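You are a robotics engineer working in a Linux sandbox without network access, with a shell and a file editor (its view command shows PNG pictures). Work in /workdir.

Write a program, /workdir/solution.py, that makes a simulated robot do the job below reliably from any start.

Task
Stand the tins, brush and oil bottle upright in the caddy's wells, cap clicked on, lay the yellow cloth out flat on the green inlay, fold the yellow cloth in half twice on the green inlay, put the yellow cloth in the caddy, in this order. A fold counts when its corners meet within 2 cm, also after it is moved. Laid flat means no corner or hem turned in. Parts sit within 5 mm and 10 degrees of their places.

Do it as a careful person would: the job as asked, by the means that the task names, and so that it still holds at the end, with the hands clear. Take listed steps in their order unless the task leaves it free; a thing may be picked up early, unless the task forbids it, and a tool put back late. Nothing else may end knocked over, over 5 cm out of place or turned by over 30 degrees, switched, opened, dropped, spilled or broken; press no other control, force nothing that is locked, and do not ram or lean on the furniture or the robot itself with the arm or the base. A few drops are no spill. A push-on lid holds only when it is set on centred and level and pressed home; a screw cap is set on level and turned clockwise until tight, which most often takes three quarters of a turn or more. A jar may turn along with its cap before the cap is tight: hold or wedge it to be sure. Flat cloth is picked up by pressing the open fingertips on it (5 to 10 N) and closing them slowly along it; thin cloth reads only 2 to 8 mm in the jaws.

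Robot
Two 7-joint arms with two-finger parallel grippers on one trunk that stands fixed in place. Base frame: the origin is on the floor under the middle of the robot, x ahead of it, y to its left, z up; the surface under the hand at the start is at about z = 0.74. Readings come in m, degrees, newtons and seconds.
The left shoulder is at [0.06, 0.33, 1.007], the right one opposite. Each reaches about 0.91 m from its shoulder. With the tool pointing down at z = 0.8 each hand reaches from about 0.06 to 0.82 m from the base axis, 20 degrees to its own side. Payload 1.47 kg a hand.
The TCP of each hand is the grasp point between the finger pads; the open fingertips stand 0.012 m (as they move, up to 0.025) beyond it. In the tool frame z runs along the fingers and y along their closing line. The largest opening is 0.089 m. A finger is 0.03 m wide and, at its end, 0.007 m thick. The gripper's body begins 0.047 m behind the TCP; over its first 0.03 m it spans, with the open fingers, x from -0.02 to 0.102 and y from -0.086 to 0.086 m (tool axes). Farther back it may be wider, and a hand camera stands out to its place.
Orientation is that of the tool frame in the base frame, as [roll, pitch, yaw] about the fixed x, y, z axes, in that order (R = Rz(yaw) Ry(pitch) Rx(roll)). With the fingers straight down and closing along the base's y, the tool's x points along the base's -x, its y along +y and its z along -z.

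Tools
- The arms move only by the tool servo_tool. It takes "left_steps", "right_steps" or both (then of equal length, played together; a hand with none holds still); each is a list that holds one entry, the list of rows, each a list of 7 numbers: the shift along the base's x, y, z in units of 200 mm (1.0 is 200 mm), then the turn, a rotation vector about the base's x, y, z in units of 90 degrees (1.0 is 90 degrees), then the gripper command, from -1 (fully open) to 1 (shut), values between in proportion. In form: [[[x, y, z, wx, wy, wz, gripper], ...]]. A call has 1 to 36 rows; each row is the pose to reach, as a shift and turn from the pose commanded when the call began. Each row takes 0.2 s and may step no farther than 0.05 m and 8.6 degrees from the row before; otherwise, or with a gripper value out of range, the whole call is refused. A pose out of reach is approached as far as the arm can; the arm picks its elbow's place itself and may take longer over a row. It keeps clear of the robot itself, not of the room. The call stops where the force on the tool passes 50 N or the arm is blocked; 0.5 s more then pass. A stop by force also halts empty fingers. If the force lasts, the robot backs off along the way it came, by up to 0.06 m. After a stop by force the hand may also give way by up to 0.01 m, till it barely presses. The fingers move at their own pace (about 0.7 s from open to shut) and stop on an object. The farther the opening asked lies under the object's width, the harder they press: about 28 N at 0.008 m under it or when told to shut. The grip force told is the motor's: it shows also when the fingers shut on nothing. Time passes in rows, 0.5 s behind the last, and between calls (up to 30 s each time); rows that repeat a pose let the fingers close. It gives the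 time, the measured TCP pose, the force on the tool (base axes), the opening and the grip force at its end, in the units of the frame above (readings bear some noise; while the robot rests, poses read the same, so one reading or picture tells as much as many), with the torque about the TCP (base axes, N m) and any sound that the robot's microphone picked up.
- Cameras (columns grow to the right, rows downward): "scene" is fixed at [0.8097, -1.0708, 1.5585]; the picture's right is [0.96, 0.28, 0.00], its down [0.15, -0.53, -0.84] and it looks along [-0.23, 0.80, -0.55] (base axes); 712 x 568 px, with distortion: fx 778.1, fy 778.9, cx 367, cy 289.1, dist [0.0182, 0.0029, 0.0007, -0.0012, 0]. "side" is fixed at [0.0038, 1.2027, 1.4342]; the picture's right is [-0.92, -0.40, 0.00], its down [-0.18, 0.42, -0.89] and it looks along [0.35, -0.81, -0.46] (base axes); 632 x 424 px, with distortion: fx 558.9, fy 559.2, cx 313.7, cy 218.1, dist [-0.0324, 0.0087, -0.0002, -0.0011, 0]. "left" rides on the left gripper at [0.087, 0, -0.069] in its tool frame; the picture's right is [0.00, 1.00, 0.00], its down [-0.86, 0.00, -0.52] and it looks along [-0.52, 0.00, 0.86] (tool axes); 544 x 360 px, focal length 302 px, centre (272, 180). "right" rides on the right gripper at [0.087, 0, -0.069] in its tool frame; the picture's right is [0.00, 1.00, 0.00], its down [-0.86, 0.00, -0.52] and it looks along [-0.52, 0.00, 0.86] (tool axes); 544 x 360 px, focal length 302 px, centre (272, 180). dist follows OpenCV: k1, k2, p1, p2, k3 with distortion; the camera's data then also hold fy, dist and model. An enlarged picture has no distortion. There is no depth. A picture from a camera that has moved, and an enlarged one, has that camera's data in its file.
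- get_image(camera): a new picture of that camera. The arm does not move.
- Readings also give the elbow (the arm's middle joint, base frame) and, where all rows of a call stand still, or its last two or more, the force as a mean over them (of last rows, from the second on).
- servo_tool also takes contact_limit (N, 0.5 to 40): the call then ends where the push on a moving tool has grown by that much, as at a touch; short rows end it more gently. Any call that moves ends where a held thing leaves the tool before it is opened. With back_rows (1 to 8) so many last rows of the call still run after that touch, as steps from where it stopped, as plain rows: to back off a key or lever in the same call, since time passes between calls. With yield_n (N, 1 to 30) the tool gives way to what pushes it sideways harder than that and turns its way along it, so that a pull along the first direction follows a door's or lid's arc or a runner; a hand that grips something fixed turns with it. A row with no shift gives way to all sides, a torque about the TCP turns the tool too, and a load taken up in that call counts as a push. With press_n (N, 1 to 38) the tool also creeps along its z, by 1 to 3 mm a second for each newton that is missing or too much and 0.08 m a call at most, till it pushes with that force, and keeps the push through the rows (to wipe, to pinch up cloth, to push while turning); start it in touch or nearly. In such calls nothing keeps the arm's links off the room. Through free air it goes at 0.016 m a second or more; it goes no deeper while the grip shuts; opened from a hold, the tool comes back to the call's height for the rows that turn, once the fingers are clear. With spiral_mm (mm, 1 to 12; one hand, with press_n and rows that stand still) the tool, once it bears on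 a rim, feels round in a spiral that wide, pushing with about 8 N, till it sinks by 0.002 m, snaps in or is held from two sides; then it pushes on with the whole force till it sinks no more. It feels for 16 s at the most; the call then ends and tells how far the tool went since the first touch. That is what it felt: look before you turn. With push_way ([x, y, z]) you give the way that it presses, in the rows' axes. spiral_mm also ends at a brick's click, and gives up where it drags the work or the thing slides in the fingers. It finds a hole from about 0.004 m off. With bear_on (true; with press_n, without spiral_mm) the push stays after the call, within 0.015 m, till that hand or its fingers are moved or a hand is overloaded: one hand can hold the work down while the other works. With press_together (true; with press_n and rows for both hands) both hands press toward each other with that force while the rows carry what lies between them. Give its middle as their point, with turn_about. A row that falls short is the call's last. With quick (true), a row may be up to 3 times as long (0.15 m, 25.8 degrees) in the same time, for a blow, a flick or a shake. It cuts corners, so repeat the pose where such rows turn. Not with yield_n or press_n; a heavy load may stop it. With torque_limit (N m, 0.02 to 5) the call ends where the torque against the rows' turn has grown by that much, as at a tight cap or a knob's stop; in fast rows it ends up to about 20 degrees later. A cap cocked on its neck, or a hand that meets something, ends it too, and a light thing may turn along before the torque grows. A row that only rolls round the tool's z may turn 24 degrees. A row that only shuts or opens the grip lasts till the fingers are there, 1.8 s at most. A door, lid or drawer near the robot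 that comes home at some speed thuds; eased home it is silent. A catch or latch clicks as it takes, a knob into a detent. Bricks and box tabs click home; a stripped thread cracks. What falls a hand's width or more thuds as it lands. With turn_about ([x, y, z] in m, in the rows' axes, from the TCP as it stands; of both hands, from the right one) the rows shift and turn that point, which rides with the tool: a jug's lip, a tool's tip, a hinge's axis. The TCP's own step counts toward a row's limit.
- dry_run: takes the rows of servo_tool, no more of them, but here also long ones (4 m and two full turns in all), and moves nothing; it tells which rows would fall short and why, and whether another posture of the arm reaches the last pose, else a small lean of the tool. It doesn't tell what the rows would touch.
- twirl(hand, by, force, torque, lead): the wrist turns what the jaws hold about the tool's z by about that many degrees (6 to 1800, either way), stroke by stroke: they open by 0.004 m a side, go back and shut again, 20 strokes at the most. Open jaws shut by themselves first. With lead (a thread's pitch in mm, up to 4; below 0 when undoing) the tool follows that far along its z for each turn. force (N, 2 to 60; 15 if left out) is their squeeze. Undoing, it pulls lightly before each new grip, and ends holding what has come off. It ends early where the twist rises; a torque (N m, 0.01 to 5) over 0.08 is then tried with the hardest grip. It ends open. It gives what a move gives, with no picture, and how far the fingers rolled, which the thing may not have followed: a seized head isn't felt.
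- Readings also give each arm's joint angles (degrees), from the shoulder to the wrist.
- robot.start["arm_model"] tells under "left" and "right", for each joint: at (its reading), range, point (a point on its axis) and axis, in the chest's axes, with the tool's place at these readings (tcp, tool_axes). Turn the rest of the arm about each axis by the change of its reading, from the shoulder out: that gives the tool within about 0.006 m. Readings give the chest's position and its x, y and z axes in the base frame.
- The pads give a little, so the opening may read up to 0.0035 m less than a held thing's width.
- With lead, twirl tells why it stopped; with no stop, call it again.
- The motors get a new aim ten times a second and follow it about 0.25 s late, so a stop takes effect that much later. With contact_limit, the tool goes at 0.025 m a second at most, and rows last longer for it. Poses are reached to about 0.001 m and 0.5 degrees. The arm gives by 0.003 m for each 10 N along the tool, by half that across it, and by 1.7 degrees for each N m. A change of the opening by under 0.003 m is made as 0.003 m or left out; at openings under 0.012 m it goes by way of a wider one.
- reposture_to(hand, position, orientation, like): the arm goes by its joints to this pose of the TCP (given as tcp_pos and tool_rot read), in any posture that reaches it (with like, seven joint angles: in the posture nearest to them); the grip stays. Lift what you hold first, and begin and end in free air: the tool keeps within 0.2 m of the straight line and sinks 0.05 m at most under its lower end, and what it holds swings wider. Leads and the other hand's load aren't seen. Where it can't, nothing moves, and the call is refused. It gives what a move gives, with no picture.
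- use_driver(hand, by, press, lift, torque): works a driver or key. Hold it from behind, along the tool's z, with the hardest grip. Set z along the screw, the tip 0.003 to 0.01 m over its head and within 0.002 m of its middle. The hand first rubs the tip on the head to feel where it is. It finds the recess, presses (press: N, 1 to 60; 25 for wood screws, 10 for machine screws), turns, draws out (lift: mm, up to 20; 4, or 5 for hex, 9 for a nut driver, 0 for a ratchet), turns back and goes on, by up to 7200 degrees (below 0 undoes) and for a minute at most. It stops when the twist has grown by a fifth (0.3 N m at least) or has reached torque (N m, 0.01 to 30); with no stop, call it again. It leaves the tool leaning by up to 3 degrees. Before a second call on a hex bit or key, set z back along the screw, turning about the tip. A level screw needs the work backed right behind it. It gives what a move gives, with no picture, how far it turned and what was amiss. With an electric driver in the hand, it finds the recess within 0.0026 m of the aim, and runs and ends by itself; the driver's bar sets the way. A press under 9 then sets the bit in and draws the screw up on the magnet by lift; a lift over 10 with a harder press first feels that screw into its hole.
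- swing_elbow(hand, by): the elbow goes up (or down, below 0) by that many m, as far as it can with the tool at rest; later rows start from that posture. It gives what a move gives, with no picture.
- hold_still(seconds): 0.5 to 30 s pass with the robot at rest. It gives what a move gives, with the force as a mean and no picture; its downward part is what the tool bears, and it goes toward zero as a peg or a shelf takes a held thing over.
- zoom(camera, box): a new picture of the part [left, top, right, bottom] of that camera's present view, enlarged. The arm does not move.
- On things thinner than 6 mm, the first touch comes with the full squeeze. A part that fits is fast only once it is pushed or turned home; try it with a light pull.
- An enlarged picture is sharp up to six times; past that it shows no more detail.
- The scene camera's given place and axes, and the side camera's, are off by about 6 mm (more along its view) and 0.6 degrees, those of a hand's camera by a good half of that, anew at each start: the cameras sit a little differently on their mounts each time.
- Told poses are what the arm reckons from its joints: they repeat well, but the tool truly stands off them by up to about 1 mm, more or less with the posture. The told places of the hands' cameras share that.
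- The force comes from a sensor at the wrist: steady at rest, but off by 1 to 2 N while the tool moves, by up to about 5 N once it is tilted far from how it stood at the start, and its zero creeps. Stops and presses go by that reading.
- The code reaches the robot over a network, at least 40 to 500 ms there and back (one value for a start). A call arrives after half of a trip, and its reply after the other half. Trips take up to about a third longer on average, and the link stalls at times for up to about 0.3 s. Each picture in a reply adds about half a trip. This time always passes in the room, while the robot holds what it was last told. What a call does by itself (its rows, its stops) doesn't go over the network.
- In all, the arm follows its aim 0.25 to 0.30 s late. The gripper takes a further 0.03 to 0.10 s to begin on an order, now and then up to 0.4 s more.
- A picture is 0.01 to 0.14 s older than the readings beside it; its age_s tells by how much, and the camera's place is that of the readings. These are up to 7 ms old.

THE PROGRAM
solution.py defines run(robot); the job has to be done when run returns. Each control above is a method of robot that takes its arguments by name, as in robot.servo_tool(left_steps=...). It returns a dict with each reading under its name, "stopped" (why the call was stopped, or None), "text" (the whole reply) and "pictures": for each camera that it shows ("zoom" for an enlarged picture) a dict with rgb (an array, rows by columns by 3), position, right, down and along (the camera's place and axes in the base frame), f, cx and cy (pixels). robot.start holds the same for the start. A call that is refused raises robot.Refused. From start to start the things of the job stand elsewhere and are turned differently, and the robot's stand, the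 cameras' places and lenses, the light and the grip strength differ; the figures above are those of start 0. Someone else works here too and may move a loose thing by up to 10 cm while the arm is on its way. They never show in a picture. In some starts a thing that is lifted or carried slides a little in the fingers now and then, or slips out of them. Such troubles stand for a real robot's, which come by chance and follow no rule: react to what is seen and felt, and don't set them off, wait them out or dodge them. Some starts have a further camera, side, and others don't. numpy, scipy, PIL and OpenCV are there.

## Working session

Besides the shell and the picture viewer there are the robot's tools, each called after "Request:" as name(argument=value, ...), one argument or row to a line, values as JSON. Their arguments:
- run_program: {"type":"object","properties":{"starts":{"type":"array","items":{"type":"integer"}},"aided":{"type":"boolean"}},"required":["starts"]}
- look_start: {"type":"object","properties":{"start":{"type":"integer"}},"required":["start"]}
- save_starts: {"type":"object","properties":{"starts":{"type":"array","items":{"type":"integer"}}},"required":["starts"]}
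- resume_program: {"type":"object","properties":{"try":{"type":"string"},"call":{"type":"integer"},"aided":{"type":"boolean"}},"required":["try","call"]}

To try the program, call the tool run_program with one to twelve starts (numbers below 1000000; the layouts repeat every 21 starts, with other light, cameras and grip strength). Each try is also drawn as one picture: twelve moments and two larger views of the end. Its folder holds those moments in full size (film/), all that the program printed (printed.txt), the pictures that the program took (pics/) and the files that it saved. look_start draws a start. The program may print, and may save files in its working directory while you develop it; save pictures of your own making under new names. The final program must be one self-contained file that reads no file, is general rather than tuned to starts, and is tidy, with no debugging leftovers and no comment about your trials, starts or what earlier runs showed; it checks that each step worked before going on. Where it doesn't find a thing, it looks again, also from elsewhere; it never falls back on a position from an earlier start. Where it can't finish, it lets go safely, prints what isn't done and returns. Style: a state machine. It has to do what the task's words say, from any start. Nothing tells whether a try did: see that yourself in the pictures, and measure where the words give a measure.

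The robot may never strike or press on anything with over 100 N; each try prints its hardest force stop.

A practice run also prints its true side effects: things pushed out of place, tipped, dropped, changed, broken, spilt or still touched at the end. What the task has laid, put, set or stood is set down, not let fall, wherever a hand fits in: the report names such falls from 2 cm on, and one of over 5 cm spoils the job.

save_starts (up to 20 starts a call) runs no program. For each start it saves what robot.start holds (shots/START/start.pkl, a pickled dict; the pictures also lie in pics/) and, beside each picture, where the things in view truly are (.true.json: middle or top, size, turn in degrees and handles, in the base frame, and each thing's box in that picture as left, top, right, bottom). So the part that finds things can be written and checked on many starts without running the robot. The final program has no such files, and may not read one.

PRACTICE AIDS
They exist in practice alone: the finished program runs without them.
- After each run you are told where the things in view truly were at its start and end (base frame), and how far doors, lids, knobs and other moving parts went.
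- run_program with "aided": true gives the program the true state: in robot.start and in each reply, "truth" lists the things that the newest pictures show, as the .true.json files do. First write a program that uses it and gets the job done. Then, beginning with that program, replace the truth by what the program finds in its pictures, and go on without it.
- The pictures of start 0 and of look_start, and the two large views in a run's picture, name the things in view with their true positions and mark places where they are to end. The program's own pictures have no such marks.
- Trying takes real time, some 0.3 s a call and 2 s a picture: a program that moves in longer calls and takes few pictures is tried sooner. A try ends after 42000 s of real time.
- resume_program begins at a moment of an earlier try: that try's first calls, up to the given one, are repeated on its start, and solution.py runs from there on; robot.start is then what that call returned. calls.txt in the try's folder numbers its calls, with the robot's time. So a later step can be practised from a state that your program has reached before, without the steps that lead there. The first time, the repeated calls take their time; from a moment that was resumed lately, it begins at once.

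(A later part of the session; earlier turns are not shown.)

```bash
cd /workdir && for d in runs/079*; do echo $d; grep -h "RES " $d/log.txt | cut -c1-220; done
```

```text
runs/079_start10
   RES 0 12 D phase [4.4, -2.6] [[7.9, 12.0], [6.0, 11.3], [5.3, 11.3], [6.7, 11.3]] lifted [6.5, 11.3] [6, 22] slip [1, 1] [3, 1] [5, 1] W 300
   RES 1 20 E phase [-2.1, -4.8] [[10.8, 11.5]] lifted [10.3, 11.3] [22, 22] slip [0, 9] [0, 9] [0, 11] W 296
   RES 2 16 A phase [0.4, 3.6] [[6.5, 11.5]] lifted [6.5, 11.5] [16, 21] slip [-1, 2] [-1, 2] [-1, 3] W 284
   RES 3 8 B phase [1.3, 5.6] [[11.3, 6.5], [11.3, 4.3]] lifted [10.8, 4.3] [22, 21] slip [-2, 1] [-3, 0] [-2, 1] W 300
   RES 4 4 C phase [0.9, -4.4] [[7.7, 11.3], [7.7, 11.3], [7.7, 11.3], [7.7, 11.3]] lifted [3.1, 11.3] [22, 20] slip [3, 1] [3, 1] [12, 1] W 298
   RES 5 18 D phase [-0.6, 0.3] [[5.5, 4.3], [3.6, 4.3]] lifted [3.6, 4.3] [20, 22] slip [1, 1] [1, 1] [2, 1] W 280
   RES 6 14 E phase [-0.4, 2.9] [[9.6, 8.4]] lifted [9.1, 4.3] [21, 22] slip [1, 0] [1, 0] [0, 0] W 274
   RES 7 10 A phase [2.7, -4.6] [[7.7, 7.7], [4.1, 7.9], [3.6, 7.7], [3.6, 7.2]] lifted [3.6, 6.7] [22, 22] slip [2, 0] [1, 0] [0, 0] W 290
   RES 8 6 B phase [3.5, -0.8] [[10.3, 11.5]] lifted [10.1, 11.3] [20, 22] slip [-4, 0] [-4, 0] [0, 0] W 293
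   RES 9 20 C phase [-1.2, 1.7] [[4.3, 8.9], [3.6, 8.4], [3.6, 8.4], [3.6, 8.4]] lifted [3.6, 4.1] [22, 21] slip [1, 7] [1, 7] [1, 18] W 279
runs/079_start12
   RES 0 12 D phase [-0.6, -1.6] [[3.5, 6.3], [3.5, 4.6]] lifted [3.5, 4.6] [24, 24] slip [14, 3] [20, 4] [20, 3] W 299
   RES 1 20 E phase [-5.3, -4.2] [[10.9, 12.3]] lifted [10.5, 4.9] [22, 6] slip [1, 10] [1, 10] [1, 0] W 293
   RES 2 16 A phase [-3.7, 5.9] [[7.7, 6.6], [2.4, 6.6], [2.4, 6.6], [2.4, 6.6]] lifted [2.4, 4.9] [24, 24] slip [0, 2] [-1, 2] [-1, 1] W 278
   RES 3 8 B phase [0.6, 3.3] [[6.6, 6.3], [3.5, 5.3]] lifted [3.5, 5.3] [20, 24] slip [9, 0] [10, 0] [11, 0] W 290
   RES 4 4 C phase [0.4, 5.2] [[10.9, 11.9]] lifted [10.9, 11.5] [24, 22] slip [8, 0] [8, 0] [8, 1] W 283
runs/079_start13
   RES 0 12 E phase [3.2, -5.2] [[10.4, 10.4]] lifted [9.1, 10.4] [28, 24] slip [0, -1] [0, -1] [0, 2] W 300
   RES 1 20 A phase [0.6, 3.3] [[10.4, 10.4]] lifted [9.1, 9.9] [25, 26] slip [0, -9] [0, -9] [0, -6] W 300
runs/079_start14
   RES 0 12 C phase [0.0, -3.0] [[10.7, 11.1]] lifted [10.7, 11.1] [26, 28] slip [0, 1] [0, 1] [-1, 6] W 299
   RES 1 20 D phase [2.6, 0.9] [[10.5, 12.0]] lifted [9.7, 12.0] [27, 20] slip [0, -6] [0, -6] [0, -9] W 302
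   RES 2 16 E phase [2.2, 0.7] [[10.7, 6.7], [10.7, 3.6]] lifted [10.5, 3.6] [27, 28] slip [1, 1] [5, 2] [6, 2] W 282
   RES 3 8 A phase [0.1, -4.1] [[9.7, 10.5]] lifted [8.8, 10.5] [26, 26] slip [0, 0] [0, 0] [0, 0] W 296
   RES 4 4 B phase [0.1, -3.9] [[6.1, 11.5], [4.0, 11.5]] lifted [4.0, 11.1] [28, 17] slip [-1, 1] [-1, 0] [-2, 1] W 286
   RES 5 18 C phase [0.9, 1.4] [[10.1, 8.0], [10.1, 3.6]] lifted [7.6, 3.6] [17, 27] slip [0, 11] [0, 17] [-1, 14] W 276
   RES 6 14 D phase [-3.0, 5.3] [[7.6, 8.4], [6.7, 6.7]] lifted [6.7, 5.3] [20, 28] slip [0, 2] [0, 3] [0, 2] W 267
   RES 7 10 E phase [-2.0, -3.0] [[7.6, 9.7]] lifted [3.2, 7.6] [28, 24] slip [6, 0] [6, 0] [6, 0] W 270
   RES 8 6 A phase [-1.8, 4.6] [[3.2, 11.5]] lifted [3.2, 11.1] [25, 26] slip [6, 1] [6, 1] [9, 0] W 289
   RES 9 20 B phase [-2.6, 3.9] [[10.7, 3.6]] lifted [10.7, 3.6] [27, 28] slip [0, 3] [0, 3] [0, 1] W 279
   RES 10 16 C phase [-0.0, 0.9] [[6.1, 11.5], [4.0, 11.5]] lifted [3.6, 5.3] [28, 8] slip [9, 2] [8, 2] [8, 3] W 270
runs/079_start16
   RES 0 12 E phase [2.2, -4.8] [[6.6, 7.0], [6.6, 3.9]] lifted [6.2, 3.9] [16, 18] slip [5, 1] [7, 7] [8, 9] W 300
   RES 1 20 A phase [1.3, 5.6] [[11.7, 11.7]] lifted [11.7, 11.7] [20, 19] slip [0, 1] [0, 1] [0, 7] W 297
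   RES 2 16 B phase [2.3, -0.7] [[10.1, 4.7]] lifted [10.1, 4.3] [17, 21] slip [0, 8] [0, 8] [-1, 3] W 285
   RES no hold 8
   RES 4 4 D phase [-0.6, 0.7] [[5.9, 10.1], [4.7, 10.1], [3.9, 10.1]] lifted [3.9, 9.7] [21, 17] slip [1, 0] [1, 1] [-3, 0] W 280
   RES 5 18 E phase [0.4, 0.3] [[6.2, 5.5], [4.7, 5.5], [4.7, 5.1]] lifted [4.3, 5.1] [21, 20] slip [0, 31] [0, 41] [0, 37] W 272
   RES 6 14 A phase [-1.4, 1.8] [[4.3, 11.7]] lifted [4.3, 11.7] [20, 19] slip [5, -2] [5, -2] [4, -1] W 286
runs/079_start17
   RES 0 12 E phase [-0.2, -5.2] [[7.9, 11.5], [4.0, 11.5]] lifted [3.6, 11.2] [28, 28] slip [1, -1] [1, -1] [2, -2] W 299
   RES 1 20 A phase [3.2, 1.1] [[10.8, 10.1]] lifted [10.8, 10.1] [28, 27] slip [0, 2] [0, 2] [0, -2] W 298
   RES 2 16 B phase [1.8, 3.8] [[10.8, 5.8], [10.8, 3.6]] lifted [10.8, 3.6] [28, 28] slip [3, 9] [4, 10] [5, 10] W 279
   RES 3 8 C phase [-0.9, -3.2] [[11.5, 7.2], [11.5, 4.0]] lifted [11.5, 3.6] [23, 28] slip [-1, 0] [-2, 7] [-3, 9] W 292
   RES 4 4 D phase [3.2, -0.8] [[6.5, 3.6], [3.2, 3.6]] lifted [3.2, 3.6] [28, 27] slip [7, -4] [7, -4] [7, -4] W 268
   RES 5 18 E phase [2.1, -2.3] [[7.2, 3.6], [3.6, 3.6]] lifted [3.6, 3.6] [27, 28] slip [0, 10] [0, 10] [0, 10] W 273
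   RES 6 14 A phase [-4.9, -5.1] [[7.2, 6.1], [6.1, 4.0]] lifted [6.1, 4.0] [21, 28] slip [2, 2] [2, 5] [3, 5] W 268
   RES 7 10 B phase [4.7, -1.6] [[6.1, 6.8], [3.6, 6.5], [3.6, 6.1], [3.6, 6.1]] lifted [3.6, 6.1] [28, 15] slip [4, -5] [6, -5] [6, -5] W 279
runs/079_start3
   RES 0 12 B phase [-3.0, -3.0] [[6.4, 7.6], [4.3, 4.1]] lifted [4.1, 4.1] [28, 28] slip [0, 4] [0, 14] [1, 14] W 303
   RES 1 20 C phase [-0.8, 5.8] [[10.4, 10.8]] lifted [4.1, 10.8] [10, 28] slip [0, 2] [0, 2] [0, 7] W 308
   RES 2 16 D phase [-0.9, -3.4] [[7.6, 6.4], [7.6, 5.2]] lifted [6.4, 5.2] [18, 17] slip [1, 8] [1, 10] [1, 13] W 280
   RES 3 8 E phase [4.3, -4.6] [[6.4, 8.0], [4.1, 3.6]] lifted [4.1, 3.6] [28, 25] slip [3, -1] [6, -2] [4, -1] W 283
   RES 4 4 A phase [-1.9, -4.4] [[7.6, 9.7], [7.1, 9.7], [7.1, 9.7], [3.6, 9.7]] lifted [3.2, 9.2] [28, 28] slip [-1, 0] [-1, 1] [13, 1] W 285
   RES 5 18 B phase [-1.5, 0.6] [[5.6, 4.8], [4.8, 3.6]] lifted [4.8, 3.6] [28, 28] slip [2, 14] [2, 15] [2, 14] W 280
   RES 6 14 C phase [0.7, -1.1] [[5.6, 7.1], [4.1, 3.6]] lifted [4.1, 3.6] [28, 25] slip [4, 10] [4, 14] [4, 15] W 297
   RES 7 10 D phase [-2.5, -3.4] [[4.1, 5.2], [4.1, 4.3]] lifted [4.1, 4.3] [28, 28] slip [38, 6] [38, 6] [37, 7] W 287
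runs/079_start4
   RES 0 12 D phase [-5.8, 1.1] [[4.0, 3.6]] lifted [4.0, 3.6] [28, 28] slip [0, 6] [0, 6] [1, 7] W 302
   RES 1 20 E phase [-0.9, 5.8] [[12.0, 11.2]] lifted [11.2, 11.2] [23, 24] slip [-1, -4] [-1, -4] [-1, -6] W 298
   RES 2 16 A phase [2.8, 3.3] [[12.3, 8.0]] lifted [12.3, 4.0] [28, 9] slip [3, 9] [3, 9] [17, 8] W 276
   RES 3 8 B phase [-2.2, 3.4] [[11.2, 11.2]] lifted [10.8, 11.2] [24, 28] slip [7, -1] [7, -1] [8, -1] W 277
   RES 4 4 C phase [-1.5, -2.3] [[8.7, 12.0]] lifted [8.0, 12.0] [19, 18] slip [4, 0] [4, 0] [7, 0] W 287
   RES 5 18 D phase [0.6, -1.0] [[8.7, 6.8], [8.7, 6.8], [8.7, 6.8], [8.7, 6.8]] lifted [8.7, 4.0] [11, 28] slip [0, 32] [0, 32] [1, 23] W 267
   RES 6 14 E phase [0.1, 4.5] [[8.0, 12.0]] lifted [4.4, 11.6] [18, 22] slip [1, -1] [1, -1] [0, -2] W 292
   RES 7 10 A phase [-0.5, -0.7] [[8.0, 4.7], [8.0, 4.7], [8.0, 4.7], [8.0, 4.7]] lifted [5.1, 4.7] [27, 28] slip [4, 0] [4, 0] [4, 0] W 292
runs/079_start6
runs/079_start7
   RES 0 12 A phase [3.3, -4.2] [[10.8, 11.6]] lifted [10.8, 11.2] [28, 28] slip [1, 2] [1, 2] [3, 3] W 302
   RES 1 20 B phase [4.1, 2.5] [[10.4, 7.2], [10.4, 7.2], [10.4, 5.2]] lifted [10.0, 5.2] [28, 28] slip [0, 0] [0, 1] [0, -1] W 303
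   RES 2 16 C phase [3.3, 0.5] [[10.0, 11.2]] lifted [9.6, 11.2] [26, 28] slip [6, 0] [6, 0] [6, 0] W 271
   RES 3 8 D phase [-4.1, 5.3] [[7.2, 4.8], [7.2, 4.8], [7.2, 4.8], [7.2, 4.8]] lifted [6.8, 4.8] [4, 28] slip [11, 0] [11, 0] [12, 1] W 266
   RES 4 4 E phase [-3.1, -4.5] [[4.4, 4.0], [3.2, 4.0]] lifted [3.2, 4.0] [28, 28] slip [-3, 0] [-3, 1] [-4, 1] W 259
   RES 5 18 A phase [2.6, -0.3] [[6.4, 6.4], [3.2, 4.8]] lifted [3.2, 4.4] [28, 27] slip [-1, 7] [-1, 11] [-1, 11] W 254
   RES 6 14 B phase [-0.4, -3.3] [[7.2, 7.2], [6.8, 4.4], [6.8, 4.4], [6.8, 4.4]] lifted [3.6, 4.4] [28, 28] slip [-1, 0] [-1, 0] [-2, 0] W 266
runs/079_start8
   RES 0 12 A phase [-1.9, 0.1] [[11.1, 10.7]] lifted [10.7, 10.7] [28, 25] slip [-1, 4] [-1, 4] [-1, 6] W 301
   RES 1 20 B phase [1.8, 1.2] [[10.5, 11.1]] lifted [10.5, 11.1] [28, 28] slip [0, -3] [0, -3] [0, -2] W 303
   RES 2 16 C phase [0.2, -1.7] [[12.4, 11.1]] lifted [12.0, 10.7] [26, 27] slip [0, 1] [0, 1] [0, 2] W 269
   RES no hold 8
   RES 4 4 E phase [-4.0, -0.9] [[6.3, 11.1]] lifted [3.2, 10.7] [28, 27] slip [1, 0] [1, 0] [5, 0] W 297
   RES 5 18 A phase [0.7, -4.3] [[6.3, 3.6], [4.0, 3.6]] lifted [4.0, 3.6] [28, 27] slip [1, 22] [1, 26] [1, 22] W 285
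   RES 6 14 B phase [1.5, 6.1] [[6.7, 5.3], [3.6, 3.6]] lifted [3.6, 3.6] [28, 27] slip [1, -4] [1, -4] [0, -4] W 291
   RES 7 10 C phase [-3.5, -1.6] [[8.0, 6.3], [3.6, 4.0]] lifted [3.2, 2.3] [21, 28] slip [12, 0] [13, -1] [13, -1] W 302
   RES 8 6 D phase [1.0, 3.0] [[8.0, 9.7]] lifted [3.6, 9.7] [5, 25] slip [4, 0] [4, 0] [6, 0] W 293
   RES 9 20 E phase [-1.2, -2.9] [[6.3, 11.1], [3.2, 11.1]] lifted [3.2, 10.7] [28, 27] slip [0, -1] [1, 0] [0, 0] W 295
runs/079_start9
   RES 0 12 C phase [2.5, -3.5] [[6.0, 11.7], [4.8, 11.7], [3.9, 11.7]] lifted [3.9, 11.7] [29, 26] slip [1, -1] [1, 0] [1, -1] W 298
   RES 1 20 D phase [-0.9, -0.1] [[8.7, 11.7], [8.7, 11.7], [7.2, 11.7]] lifted [6.3, 11.1] [23, 26] slip [0, 3] [0, 3] [0, 3] W 299
   RES 2 16 E phase [3.4, 1.0] [[3.6, 6.3], [3.3, 3.9]] lifted [3.3, 3.9] [28, 28] slip [10, 16] [10, 19] [11, 18] W 275
   RES 3 8 A phase [1.5, -4.8] [[7.5, 8.1], [7.5, 7.5], [7.5, 7.5], [7.5, 7.5]] lifted [3.6, 3.6] [28, 25] slip [9, 1] [9, 1] [8, -1] W 295
   RES 4 4 B phase [-1.0, 1.3] [[10.8, 11.7]] lifted [10.8, 11.7] [27, 26] slip [2, 0] [2, 0] [5, 0] W 275
   RES 5 18 C phase [0.6, 3.2] [[8.1, 6.9], [8.1, 4.5], [8.1, 3.6], [8.1, 3.6]] lifted [3.3, 3.3] [28, 28] slip [0, -4] [0, -5] [1, 2] W 268
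   RES 6 14 D phase [-4.8, -2.9] [[3.3, 3.6]] lifted [3.3, 3.6] [28, 28] slip [4, 1] [4, 1] [5, 1] W 275
   RES 7 10 E phase [-1.1, -1.8] [[7.2, 4.5], [4.5, 4.5]] lifted [3.9, 3.9] [28, 28] slip [1, 0] [1, -1] [4, 0] W 276
   RES 8 6 A phase [-0.3, -2.0] [[6.0, 11.1]] lifted [4.5, 10.8] [18, 28] slip [1, 0] [1, 0] [5, -1] W 288
   RES 9 20 B phase [-5.9, -4.4] [[5.1, 6.0], [3.6, 4.5]] lifted [3.6, 4.5] [22, 27] slip [0, 13] [0, 14] [0, 12] W 283
   RES 10 16 C phase [-0.7, -1.6] [[7.2, 8.4], [4.8, 8.4]] lifted [3.6, 6.3] [28, 22] slip [0, 21] [0, 22] [1, 22] W 277
```

View /workdir/runs/079_start6/film.png

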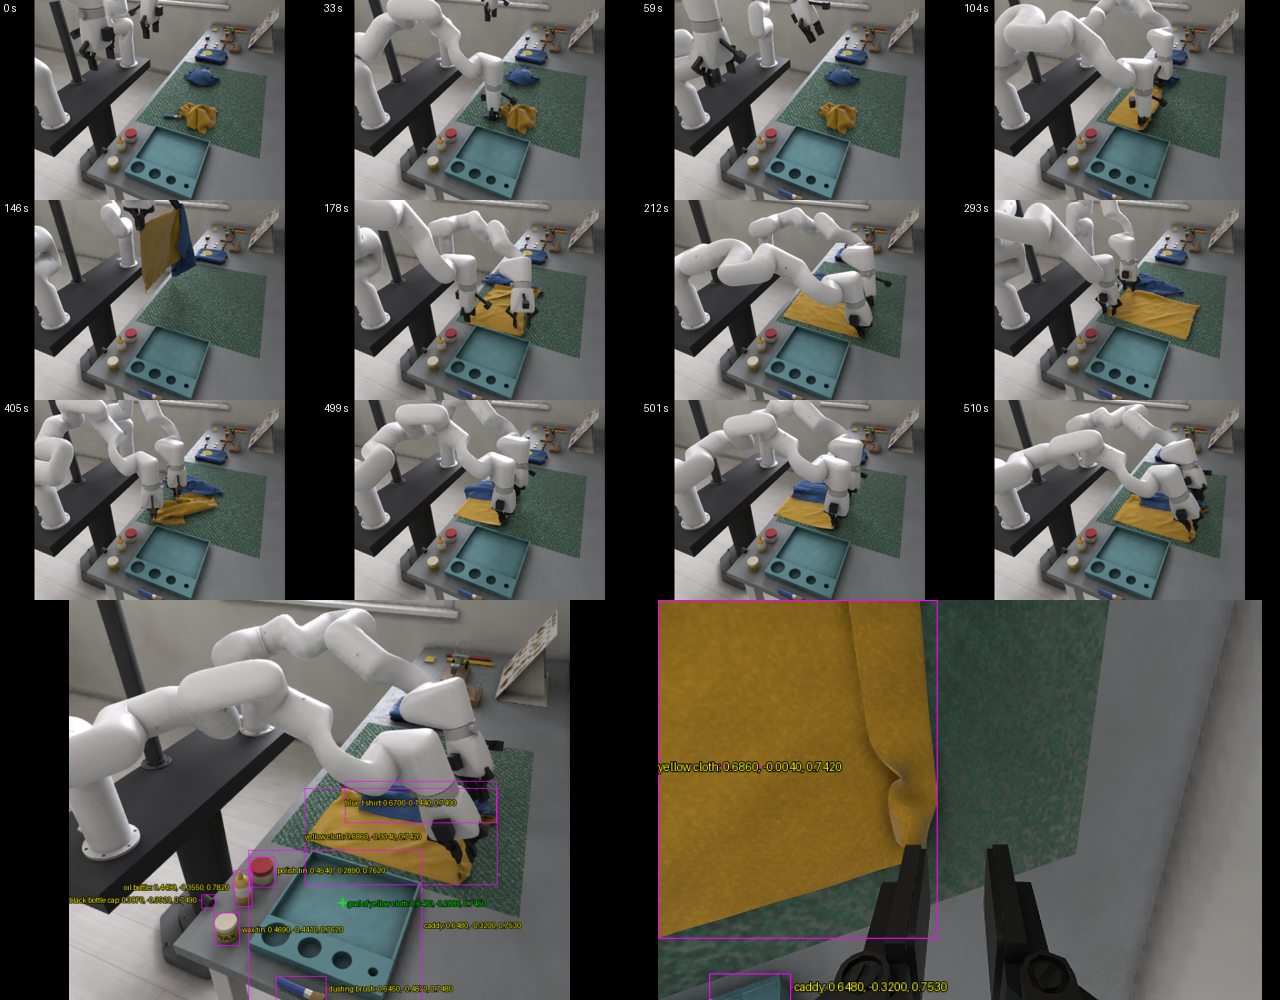

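```bash
cd /workdir && ls dev | tr '\n' ' '; echo; ls runs | sed 's/_start.*//' | uniq -c | tr '\n' ' '; echo; grep -l "0.0[6-8][0-9]" dev/m*.py; ls dev/*.md dev/*.txt 2>/dev/null; cat dev/e9.py; cat dev/debug.py
```

```text
a.png b.png base0.py cal.py cal2.py cal3.py cloth1.py corr10.pkl corr14.pkl corr17.pkl corr2.pkl corr6.pkl crn.py debug.py e1.py e2.py e3.py e4.py e5.py e6.py e7.py e8.py e9.py env.py f2.py fitcaddy.py flow.py full.py jobs.txt kv.py l1.py l2.py l3.py l4.py l5.py l6.py l7.py l8.py lab0.py lab1.py lab2.py ld.py lf.py lg.py lh.py li.py lq.py ls.py m1.py m10.py m11.py m12.py m13.py m14.py m15.py m16.py m17.py m2.py m20.py m21.py m22.py m23.py m3.py m4.py m5.py m6.py m7.py m8.py m9.py ma.py mb.py mc.py md.py mk.sh old_folder.py old_folder2.py pl1.py res.sh rounds.py sheet.py sheets.py shots.py src_ctx4 t1.py t10.py t11.py t12.py t13.py t14.py t15.py t2.py t3.py t4.py t5.py t6.py t7.py t8.out t8.py t9.py tops.py truth.py variant.txt 
      1 003       1 004       3 005       1 006       6 007       5 008       4 009       6 010       6 011       1 012       1 013       1 014       1 015       1 016       1 017       1 018       1 019       1 020       1 021       1 022       1 023       1 024       1 025       1 026       1 027       6 028       1 029       1 030       1 031       1 032       1 033       1 034       1 035       1 036       1 037       1 038       1 039       1 040       1 041       1 042       1 043       1 044       1 045       1 046       1 047      12 048       1 049       1 050       1 051       1 052       1 053       1 054       1 055       1 056       1 057       1 058       1 059       3 060      12 061       1 062       1 063       1 064       1 065       1 066       1 067       1 068       1 069       1 070       1 071       1 072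       1 073       1 074       1 075       1 076       1 077      12 078      12 079 
dev/m1.py
dev/m10.py
dev/m11.py
dev/m8.py
dev/jobs.txt
dev/variant.txt
import random
def skip_parts(J):
    A=J.arms; J.get_ready(); J.scout.eyes.look('scene')
    b=TRUTH['dusting brush']; q=pinching(Pinch(np.array(b['centre'][:2]),0,0.035),0.743,b['yaw'],0)
    J.scout.travel({'right':q}); A.move({'right':[moved(q,opening=0)]*3})
    q2=pose([J.room.caddy.top[0]+0.0,J.room.caddy.top[1]-0.165,q[2]+0.001],0,0,0)
    A.go({'right':[moved(q,(0,0,0.13),opening=0),moved(q2,(0,0,0.13)),q2,moved(q2,opening=0.025),moved(q2,(0,0,0.15),opening=0.025)]})
class Lab(Job):
    LIMIT=4500
    def get_ready(self):
        if self.room.caddy is None and not hasattr(self,'x'):
            self.x=1; skip_parts(Job0(self))
        return self.find_inlay
    def look_at_cloth(self):
        if _time.time()-_T0>self.LIMIT: print('time up'); return None
        return Job.look_at_cloth(self)
    def finish(self): self.scout.park(*HANDS)
class Job0:
    def __init__(self,J): self.arms,self.scout,self.room=J.arms,J.scout,J.room; self.get_ready=lambda:Job.get_ready(J)
def run(robot):
    truth0(robot); J=Lab(robot); J.run(); print('done',J.done,'rounds',J.rounds,int(_time.time()-_T0))

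# ---- development only
import time as _time, pickle as _pickle
_LOG=open('log.txt','w')
def log(*a):
    print(*a,file=_LOG); _LOG.flush()
_call0=Arms.call
_N=[0]; _T0=_time.time(); TRUTH={}
def _call(self,name,**k):
    t=_time.time()
    try: r=_call0(self,name,**k)
    except Trouble as e:
        log('REFUSED',e); raise
    _N[0]+=1
    s=f'#{_N[0]} {name} t={r.get("time_s")} real{_time.time()-t:.0f}'
    if name=='servo_tool':
        s+=' '+str({a:b for a,b in k.items() if 'steps' not in a} or '')
        for h in HANDS:
            if h+'_steps' in k:
                s+=f' n{len(k[h+"_steps"][0])} {h[0].upper()}{np.round(self.pose(h)[:3],4).tolist()}{np.round(self.pose(h)[3:6]).astype(int).tolist()} F{r[h+"_wrist_force"]} w{r[h+"_width"]} g{r[h+"_finger_force"]}'
        extra=[l for l in r['text'].split('\n') if not l.startswith(('time_s','left_','right_','chest','left joints','right joints'))]
        if extra: s+=' | '+' '.join(extra)[:200]
    elif name=='dry_run': s+=' '+r['text'][:400]
    else: s+=' '+str(k)
    if r.get('truth'):
        for x in r['truth']:
            TRUTH[x['name']+('T' if 'top' in x else '')]=x
    log(s)
    return r
Arms.call=_call
for _x in []: pass
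def truth0(robot):
    for x in robot.start.get('truth',[]): TRUTH[x['name']+('T' if 'top' in x else '')]=x
def logcloth(tag=''):
    if 'yellow cloth' not in TRUTH: return None
    t=TRUTH['yellow cloth']; c=np.array(t['own_corners'])
    log('   CLOTH',tag,t['own_corners'],t['lies_open'],t['top_z'],'sides',np.round(np.linalg.norm(c-np.roll(c,-1,0),axis=1),3))
    return c

NAMES={POLISH:'polish tin',WAX:'wax tin',BOTTLE:'oil bottle',CAP:'black bottle cap',BRUSH:'dusting brush'}
def logtruth(shape,place):
    t=TRUTH.get(NAMES[shape])
    if t: log('      vs truth',np.round((place[0]-t['centre'])*1000,1),'truth',t['centre'],t['yaw'],t['tilt'])
_K=[0]
def keep(tag,*things):
    _pickle.dump((things,TRUTH.get('yellow cloth')),open(f'k{_K[0]:02d}_{tag}.pkl','wb')); log('   kept',_K[0],tag); _K[0]+=1
def bare(v):
    return {k:x for k,x in v.__dict__.items() if k not in ('tones','colours','clear')}
def logsheet(F,S,views,tag='look'):
    keep(tag,[bare(v) for v in views],(F.inlay.near,F.inlay.right-0.33*(tag=='tray')))
    if S is None: return
    o=np.array([F.inlay.near,F.inlay.right]); t=TRUTH.get('yellow cloth'); s=''
    if t:
        c=np.array(t['own_corners']); d=np.linalg.norm(c[:,None]-c[None],axis=2)
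        s=f" | open {t['lies_open']} c {((c-[*o,0.741])*1000).round().astype(int).tolist()} pairs {[round(1000*d[i,j]) for i,j in ((0,3),(1,2),(0,1),(2,3),(0,2),(1,3))]}"
    log(f"   SHEET k{_K[0]-1} area {S.area/LONG/SHORT:.3f} L {[round(1000*S.length(a)) for a in (0.1,0.9)]} W {[round(1000*S.width(a)) for a in (0.1,0.9)]} short {[round(v*1000) for v in S.shortfalls()] if S.nearly_open else ''} over {(F.inlay.overhang(S.border)*1000).round().astype(int).tolist()}"+s)
def logcloth2(F,tag):
    if 'yellow cloth' not in TRUTH: return
    F.arms.call('get_image',camera='scene'); o=np.array([F.inlay.near,F.inlay.right,0.741])
    log('   ',tag,((np.array(TRUTH['yellow cloth']['own_corners'])-o)*1000).round().astype(int).tolist(),'tips',[((tip_of(F.arms.pose(h))-o)*1000).round().astype(int).tolist() for h in HANDS])
```

```bash
cd /workdir && cat src/90_job.py; cat src/70_cloth.py
```

```text
# ----------------------------------------------------------------------------
# The job, as a state machine: each state does one step, checks it and names the next state
# ----------------------------------------------------------------------------

class Job:
    SETBACKS, TAKES, ROUNDS = 9, 14, 45
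    MISFIT = {1: 0.016, 2: 0.022}

    def __init__(self, robot):
        self.arms, self.room = Arms(robot), Room()
        self.scout = Scout(self.arms, Eyes(self.arms), self.room)
        self.stower, self.folder = Stower(self.scout), Folder(self.scout)
        self.setbacks, self.takes, self.tries = (collections.Counter() for _ in range(3))
        self.part = self.held = self.sheet = None
        self.clicked = self.done = False
        self.folds = self.rounds = 0
        self.areas = []

    def run(self):
        state = self.get_ready
        while state:
            log('=====', state.__name__, self.part and self.part.name, _N[0])  #DBG
            self.tries[state] += 1
            try:
                state = state()
            except Trouble as trouble:
                state = self.recover(trouble)

    def recover(self, trouble):
        """Empties the hands and takes the job up again by looking, unless this step has failed too often."""
        print(f"Setback: {trouble}")
        log('TROUBLE', trouble)  #DBG
        self.setbacks[self.part] += 1
        try:
            for hand in HANDS:
                self.arms.unlock(hand)
            if self.stower.holds():
                self.stower.put_back()
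            elif self.stower.route:
                self.stower.let_go()
            elif self.folder.inlay:
                self.folder.bring_back()
        except Trouble as more:
            print(f"Setback: {more}")
        if self.setbacks[self.part] > self.SETBACKS:
            return self.finish
        if self.setbacks[None] % 3 == 2:
            self.folds = 0
        if self.room.caddy is None:
            return self.get_ready
        if self.part:
            return self.search_part
        return self.look_at_cloth if self.folder.inlay else self.find_inlay

    def get_ready(self):
        self.scout.travel({"left": Scout.PARKED["left"], "right": viewing((0.5, -0.27, self.room.table), 0.48, 90)})
        self.scout.measure_caddy()
        return self.next_part

    # The tins, the brush, the bottle and its cap

    def next_part(self):
        self.part = next((shape for shape in PARTS if shape not in self.room.stowed), None)
        if self.part is None:
            return self.find_inlay
        return self.locate_part if self.part in self.room.places else self.search_part

    def search_part(self):
        self.stower.survey(self.part)
        return self.locate_part

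    def locate_part(self):
        if not self.stower.locate(self.part):
            raise Trouble(f"the {self.part.name} or a thing near it is not where it was seen")
        (centre, axis), goal = self.room.places[self.part], self.room.goal(self.part)
        return self.check_part if norm(centre - goal[0]) < 0.004 and axis[2] > 0.98 else self.take_part

    def take_part(self):
        self.takes[self.part] += 1
        if self.takes[self.part] > self.TAKES:
            return self.finish
        self.stower.plan(self.part)
        self.held = self.stower.pick(self.part)
        return self.carry_part

    def carry_part(self):
        self.stower.carry(self.part)
        self.held = self.stower.regard_held(self.part, self.held)
        return self.put_part

    def put_part(self):
        goal = self.stower.route.goal
        self.stower.put(self.part, self.held, goal)
        return self.locate_part if self.room.caddy.over_tray(goal[0]) else self.check_part

    def check_part(self):
        if not self.stower.is_home(self.part):
            self.scout.measure_caddy()
            if not self.stower.is_home(self.part, (-25, 20)):
                raise Trouble(f"the {self.part.name} does not stand in its place")
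        if self.part is CAP and not self.clicked:
            return self.click_cap
        self.room.stowed.append(self.part)
        return self.next_part

    def click_cap(self):
        self.clicked = self.stower.press_cap()
        if not self.clicked:
            raise Trouble("the cap was not heard to click")
        return self.check_part

    # The cloth

    def find_inlay(self):
        self.scout.park("right")
        self.scout.calibrate_left()
        self.folder.find_inlay()
        return self.look_at_cloth

    def look_at_cloth(self):
        """Checks the last step on the cloth, and goes back as far as is needed if it did not work."""
        sheet = self.sheet = self.folder.look()
        while self.folds and sheet.misfit(self.folds) > self.MISFIT[self.folds]:
            self.folds -= 1
        if self.rounds > self.ROUNDS:
            return self.finish
        if self.folds == 2 and self.room.caddy.over_tray(at(sheet.middle, 0)):
            return self.check_cloth
        if self.folds == 2:
            return self.stow_cloth if self.tries[self.press_cloth] else self.press_cloth
        return self.fold_cloth_again if self.folds == 1 else self.judge_cloth

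    def judge_cloth(self):
        """What the unfolded cloth needs to lie flat and square on the inlay."""
        sheet, overhang = self.sheet, self.folder.inlay.overhang(self.sheet.border)
        laid_out = sheet.area > 0.96 * LONG * SHORT and sheet.length() > sheet.width()
        if not self.tries[self.settle_cloth] and (overhang[0] > 0.018 or laid_out and overhang.max() > 0.002):
            return self.settle_cloth
        if laid_out and sheet.flat and (self.folder.turned_over or len(self.areas) > 6) and overhang.max() < 0.008:
            return self.square_cloth if abs(sheet.skew) > 0.003 and self.tries[self.square_cloth] < 2 else self.fold_cloth
        return self.spread_cloth

    def spread_cloth(self):
        """Lays the cloth out anew: by two corners, or by one where it lies doubled or gets no more open."""
        self.rounds += 1
        self.tries.clear()
        self.areas.append(self.sheet.area / (LONG * SHORT))
        stuck = len(self.areas) > 3 and np.ptp(self.areas[-3:]) < 0.04 and self.areas[-1] < 0.92
        if stuck or self.sheet.doubled or len(self.areas) > 10:
            self.areas = []
            self.folder.shake_out(self.sheet)
        else:
            self.folder.spread(self.sheet)
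        return self.look_at_cloth

    def settle_cloth(self):
        self.folder.settle(self.sheet)
        return self.look_at_cloth

    def square_cloth(self):
        self.folder.square(self.sheet)
        return self.look_at_cloth

    def pinch_force(self, state):
        """A light press, under which the layers stay together; a firmer one each time that it has not held."""
        self.rounds += self.tries[state] > 1
        return min(3 + 1.5 * self.tries[state], 10)

    def fold_cloth(self):
        self.folds, self.areas = 1, []
        self.folder.fold_first(self.sheet, self.pinch_force(self.fold_cloth) + 1)
        return self.look_at_cloth

    def fold_cloth_again(self):
        self.folds = 2
        self.folder.fold_second(self.sheet, self.pinch_force(self.fold_cloth_again))
        return self.look_at_cloth

    def press_cloth(self):
        self.folder.press_corners(self.sheet)
        return self.look_at_cloth

    def stow_cloth(self):
        self.scout.park("left")
        if not self.scout.caddy_stands(self.folder.view_tray()):
            self.scout.measure_caddy()
            return self.look_at_cloth
        self.folder.stow(self.sheet, self.pinch_force(self.stow_cloth) + 0.5)
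        return self.check_cloth

    def check_cloth(self):
        sheet = self.folder.in_tray()
        self.done = sheet is not None and sheet.misfit(2) < self.MISFIT[2]
        self.folds = 0
        return self.finish if self.done else self.look_at_cloth

    def finish(self):
        """Clears the hands and tells what is left undone."""
        with contextlib.suppress(Trouble):
            self.scout.park(*HANDS)
        undone = [f"the {shape.name} is not in its place" for shape in PARTS if shape not in self.room.stowed]
        undone += ["the cloth is not folded and in the caddy"] * (not self.done)
        print("Not done: " + "; ".join(undone) + "." if undone else "The job is done.")


def run(robot):
    truth0(robot)  #DBG
    Job(robot).run()


# ----------------------------------------------------------------------------
# Seeing the inlay and the cloth
# ----------------------------------------------------------------------------

LONG, SHORT = 0.412, 0.297
FARTHEST = 0.858
Corner = collections.namedtuple("Corner", "tip sides sharp")


def farthest(hand, y):
    """The greatest x at which a hand can work on the table, along the line y."""
    return SHOULDER[hand][0] + np.sqrt(FARTHEST ** 2 - (y - SHOULDER[hand][1]) ** 2)


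def cloth_coloured(rgb):
    r, g, b, _ = shares(rgb)
    return (r - b > 0.22) & (r > g) & (r - g < 0.25)


class Inlay:
    """The green inlay: its corner nearest to the robot's right, and the lane on it that is free of other things."""

    def __init__(self, near, right, left, others):
        self.near, self.right, self.left, self.others = near, right, left, others

    @classmethod
    def find(cls, view, table):
        plan = Plan((0.15, -0.5), (1.1, 0.7), 0.002)
        points = plan.points(table)
        seen = view.sees(points)
        green, yellow = (view.sample(view.colours[name], points) > 0.5 for name in ("green", "yellow"))
        found = pieces(opened(closed(green, 3), 4), 15000)
        if not found:
            return None
        edges = []
        for mask, valid in ((found[0], seen & ~yellow), (found[0].T, (seen & ~yellow).T)):
            first, lines = mask.argmax(0), np.arange(mask.shape[1])
            bordered = (first > 5) & valid[first - 5, lines]
            if bordered.sum() < 40:
                return None
            edges.append(np.percentile(first[bordered], 15) - 1.5)
        near, right = plan.place(edges)
        ahead, aside = points[..., 0] - near, points[..., 1] - right
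        lane = (ahead > 0.01) & (ahead < 0.5) & (aside > SHORT) & (aside < 0.6)
        others = points[opened(lane & seen & ~found[0] & ~closed(yellow, 3), 6)]
        return cls(near, right, others[:, 1].min(initial=right + 0.6), others[::150] + 0.02 * UP)

    def middle(self, span):
        """The y along which a cloth of this width is laid: well onto the inlay, as far as the right arm reaches."""
        handy = np.sqrt((FARTHEST - 0.015) ** 2 - (self.near + LONG - SHOULDER["right"][0]) ** 2) + SHOULDER["right"][1]
        return min(np.clip(handy, self.right + 0.02, self.right + 0.05) + span / 2, (self.right + self.left) / 2)

    def overhang(self, points):
        """How far points lie beyond the lane's near, right and left border."""
        return np.array([self.near - points[:, 0].min(), self.right - points[:, 1].min(), points[:, 1].max() - self.left])

    def clearance(self, centres, radii):
        return gap_between((centres, radii), (self.others, np.full(len(self.others), 0.02))) if len(self.others) else 1.0


class Sheet:
    """The cloth as it is seen from above: its outline on the table, and the corners of that outline."""

    def __init__(self, plan, picture, mask, whole):
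        self.plan, self.picture, self.mask, self.whole = plan, picture, mask, whole
        self.area = mask.sum() * plan.cell ** 2
        self.middle = plan.place(np.argwhere(mask).mean(0))
        border = ndimage.gaussian_filter1d(plan.place(outline(mask)), 1.5, axis=0, mode="wrap")
        run = np.concatenate([[0], np.cumsum(np.linalg.norm(np.roll(border, -1, 0) - border, axis=1))])
        marks = np.arange(0, run[-1], 0.001)
        self.border = np.stack([np.interp(marks, run[:-1], c, period=run[-1]) for c in border.T], 1)

    @classmethod
    def find(cls, views, plan, level):
        """The largest yellow patch; each picture fills in what those before it do not show."""
        picture, seen = np.zeros((*plan.shape, 3), np.uint8), np.zeros(plan.shape, bool)
        for view in views:
            laid, valid = plan.lay(view, level)
            picture[valid & ~seen] = np.clip(laid * (view.grey.mean() / view.grey), 0, 255)[valid & ~seen]
            seen |= valid
        found = pieces(opened(cloth_coloured(picture) & seen, 1), 0.006 / plan.cell ** 2)
        if not found:
            return None
        mask = ndimage.binary_fill_holes(found[0])
        return cls(plan, picture, mask, not (mask & ~ndimage.binary_erosion(seen, iterations=5)).any())

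    def corners(self):
        """The outline's outward bends; `sharp` (0 to 1) tells how much each is like one of the cloth's own."""
        border, found = self.border, []
        back, on = np.roll(border, 18, 0) - border, np.roll(border, -18, 0) - border
        cosine = (back * on).sum(1) / np.linalg.norm(back, axis=1) / np.linalg.norm(on, axis=1)
        outer = self.plan.value(self.mask, border + (back + on) / 3) > 0.5
        peaks = (cosine == ndimage.maximum_filter1d(cosine, 25, mode="wrap")) & (cosine > -0.88) & outer
        for k in np.flatnonzero(peaks):
            runs = [border[(k + s * np.arange(5, 27)) % len(border)] for s in (-1, 1)]
            sides = np.array([unit(run[11:].mean(0) - run[:11].mean(0)) for run in runs])
            normals = np.array([across(side) for side in sides])
            feet = np.array([run.mean(0) for run in runs])
            tip = np.linalg.lstsq(normals, (normals * feet).sum(1), rcond=None)[0]
            angle = np.degrees(np.arccos(np.clip(sides[0] @ sides[1], -1, 1)))
            blunt = np.linalg.norm(border - tip, axis=1).min()
            sharp = ramp(angle, 120, 100) * ramp(angle, 20, 70) * ramp(blunt, 0.009, 0.004)
            found.append(self.squared(Corner(tip if blunt < 0.004 else border[k], sides, float(sharp))))
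        return found

    def squared(self, corner):
        """A corner of the nearly open cloth that is only rounded off, taken as if it were whole."""
        k = np.argmin(np.linalg.norm(self.quad - corner.tip, axis=1))
        if corner.sharp < 0.8 and self.nearly_open and norm(self.quad[k] - corner.tip) < 0.019:
            return Corner(self.quad[k], np.array([unit(self.quad[(k + s) % 4] - self.quad[k]) for s in (-1, 1)]), 0.8)
        return corner

    def box(self):
        """The corners of the smallest rectangle round the outline: near right, near left, far left, far right."""
        points = cv2.boxPoints(cv2.minAreaRect((1000 * self.border).astype(np.float32))) / 1000
        return np.array(sorted(points, key=lambda p: (225 + 45 - azimuth(p - points.mean(0))) % 360), float)

    def quad(self):
        """Like the box, but with each side laid along the outline."""
        sides = []
        for a, b in zip(self.box, np.roll(self.box, -1, 0)):
            share = (self.border - a) @ (b - a) / norm(b - a) ** 2
            depth = np.abs((self.border - a) @ across(unit(b - a)))
            points = self.border[(np.abs(share - 0.5) < 0.43) & (depth < 0.045)]
            if len(points) < 500 * norm(b - a):
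                return self.box
            fit = cv2.fitLine((1000 * points).astype(np.float32), cv2.DIST_HUBER, 1.5, 0.01, 0.001).ravel()
            sides.append((*across(fit[:2]), across(fit[:2]) @ fit[2:] / 1000))
        return np.array([np.linalg.solve(pair[:, :2], pair[:, 2]) for pair in np.stack([np.roll(sides, 1, 0), sides], 1)])

    def point(self, ahead, aside):
        """A point by its shares of the way from the near side to the far one, and from the right to the left."""
        return np.array([(1 - ahead) * (1 - aside), (1 - ahead) * aside, ahead * aside, ahead * (1 - aside)]) @ self.quad

    def length(self, aside=0.5):
        return norm(self.point(1, aside) - self.point(0, aside))

    def width(self, ahead=0.5):
        return norm(self.point(ahead, 1) - self.point(ahead, 0))

    def off_outline(self, xy):
        return float(np.linalg.norm(self.border - xy, axis=1).min())

    @property
    def nearly_open(self):
        return self.area > max(0.76 * LONG * SHORT, 0.93 * self.length() * self.width())

    def shortfalls(self):
        """How much is missing of the whole cloth's length and width, and at its corners beyond a mere curl."""
        return ([LONG - self.length(aside) for aside in (0.2, 0.8)] + [SHORT - self.width(ahead) for ahead in (0.3, 0.7)]
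                + [self.off_outline(corner) - 0.005 for corner in self.quad])

    @property
    def flat(self):
        return self.area > 0.97 * LONG * SHORT and max(self.shortfalls()) < 0.0105

    @property
    def skew(self):
        """How far the far side stands to the left of the near one."""
        return (self.point(1, 0.5) - self.point(0, 0.5)) @ unit(self.point(0.5, 1) - self.point(0.5, 0))

    @property
    def doubled(self):
        """Whether it lies folded in even layers, which a pinch at its border would take together."""
        size = sorted((self.length(), self.width()))
        halves = np.array([(LONG / 2, SHORT), (SHORT / 2, LONG), (SHORT / 2, LONG / 2)])
        return self.area > 0.88 * np.prod(size) and np.abs(halves - size).max(1).min() < 0.025

    @property
    def spine(self):
        """The middle of the twice folded cloth's long side that lies ahead or to the right, and the way from it inward."""
        ends = [(0.5, 0), (0.5, 1)] if self.length() > self.width() else [(1, 0.5), (0, 0.5)]
        return self.point(*ends[0]), unit(self.point(*ends[1]) - self.point(*ends[0]))

    def misfit(self, folds):
        """How far apart the corners are after one or two folds, by how much larger than due the cloth looks."""
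        lengths, widths = ([side(share) for share in (0.1, 0.9)] for side in (self.length, self.width))
        if folds == 2 and lengths < widths:
            lengths, widths = widths, lengths
        length, width = LONG / 2 + 0.003, SHORT if folds == 1 else SHORT / 2 + 0.003
        along, aside = np.abs(np.subtract(lengths, length)).max(), np.abs(np.subtract(widths, width)).max()
        return np.hypot(2 * along, folds * aside) + (self.area < 0.93 * length * width)
```

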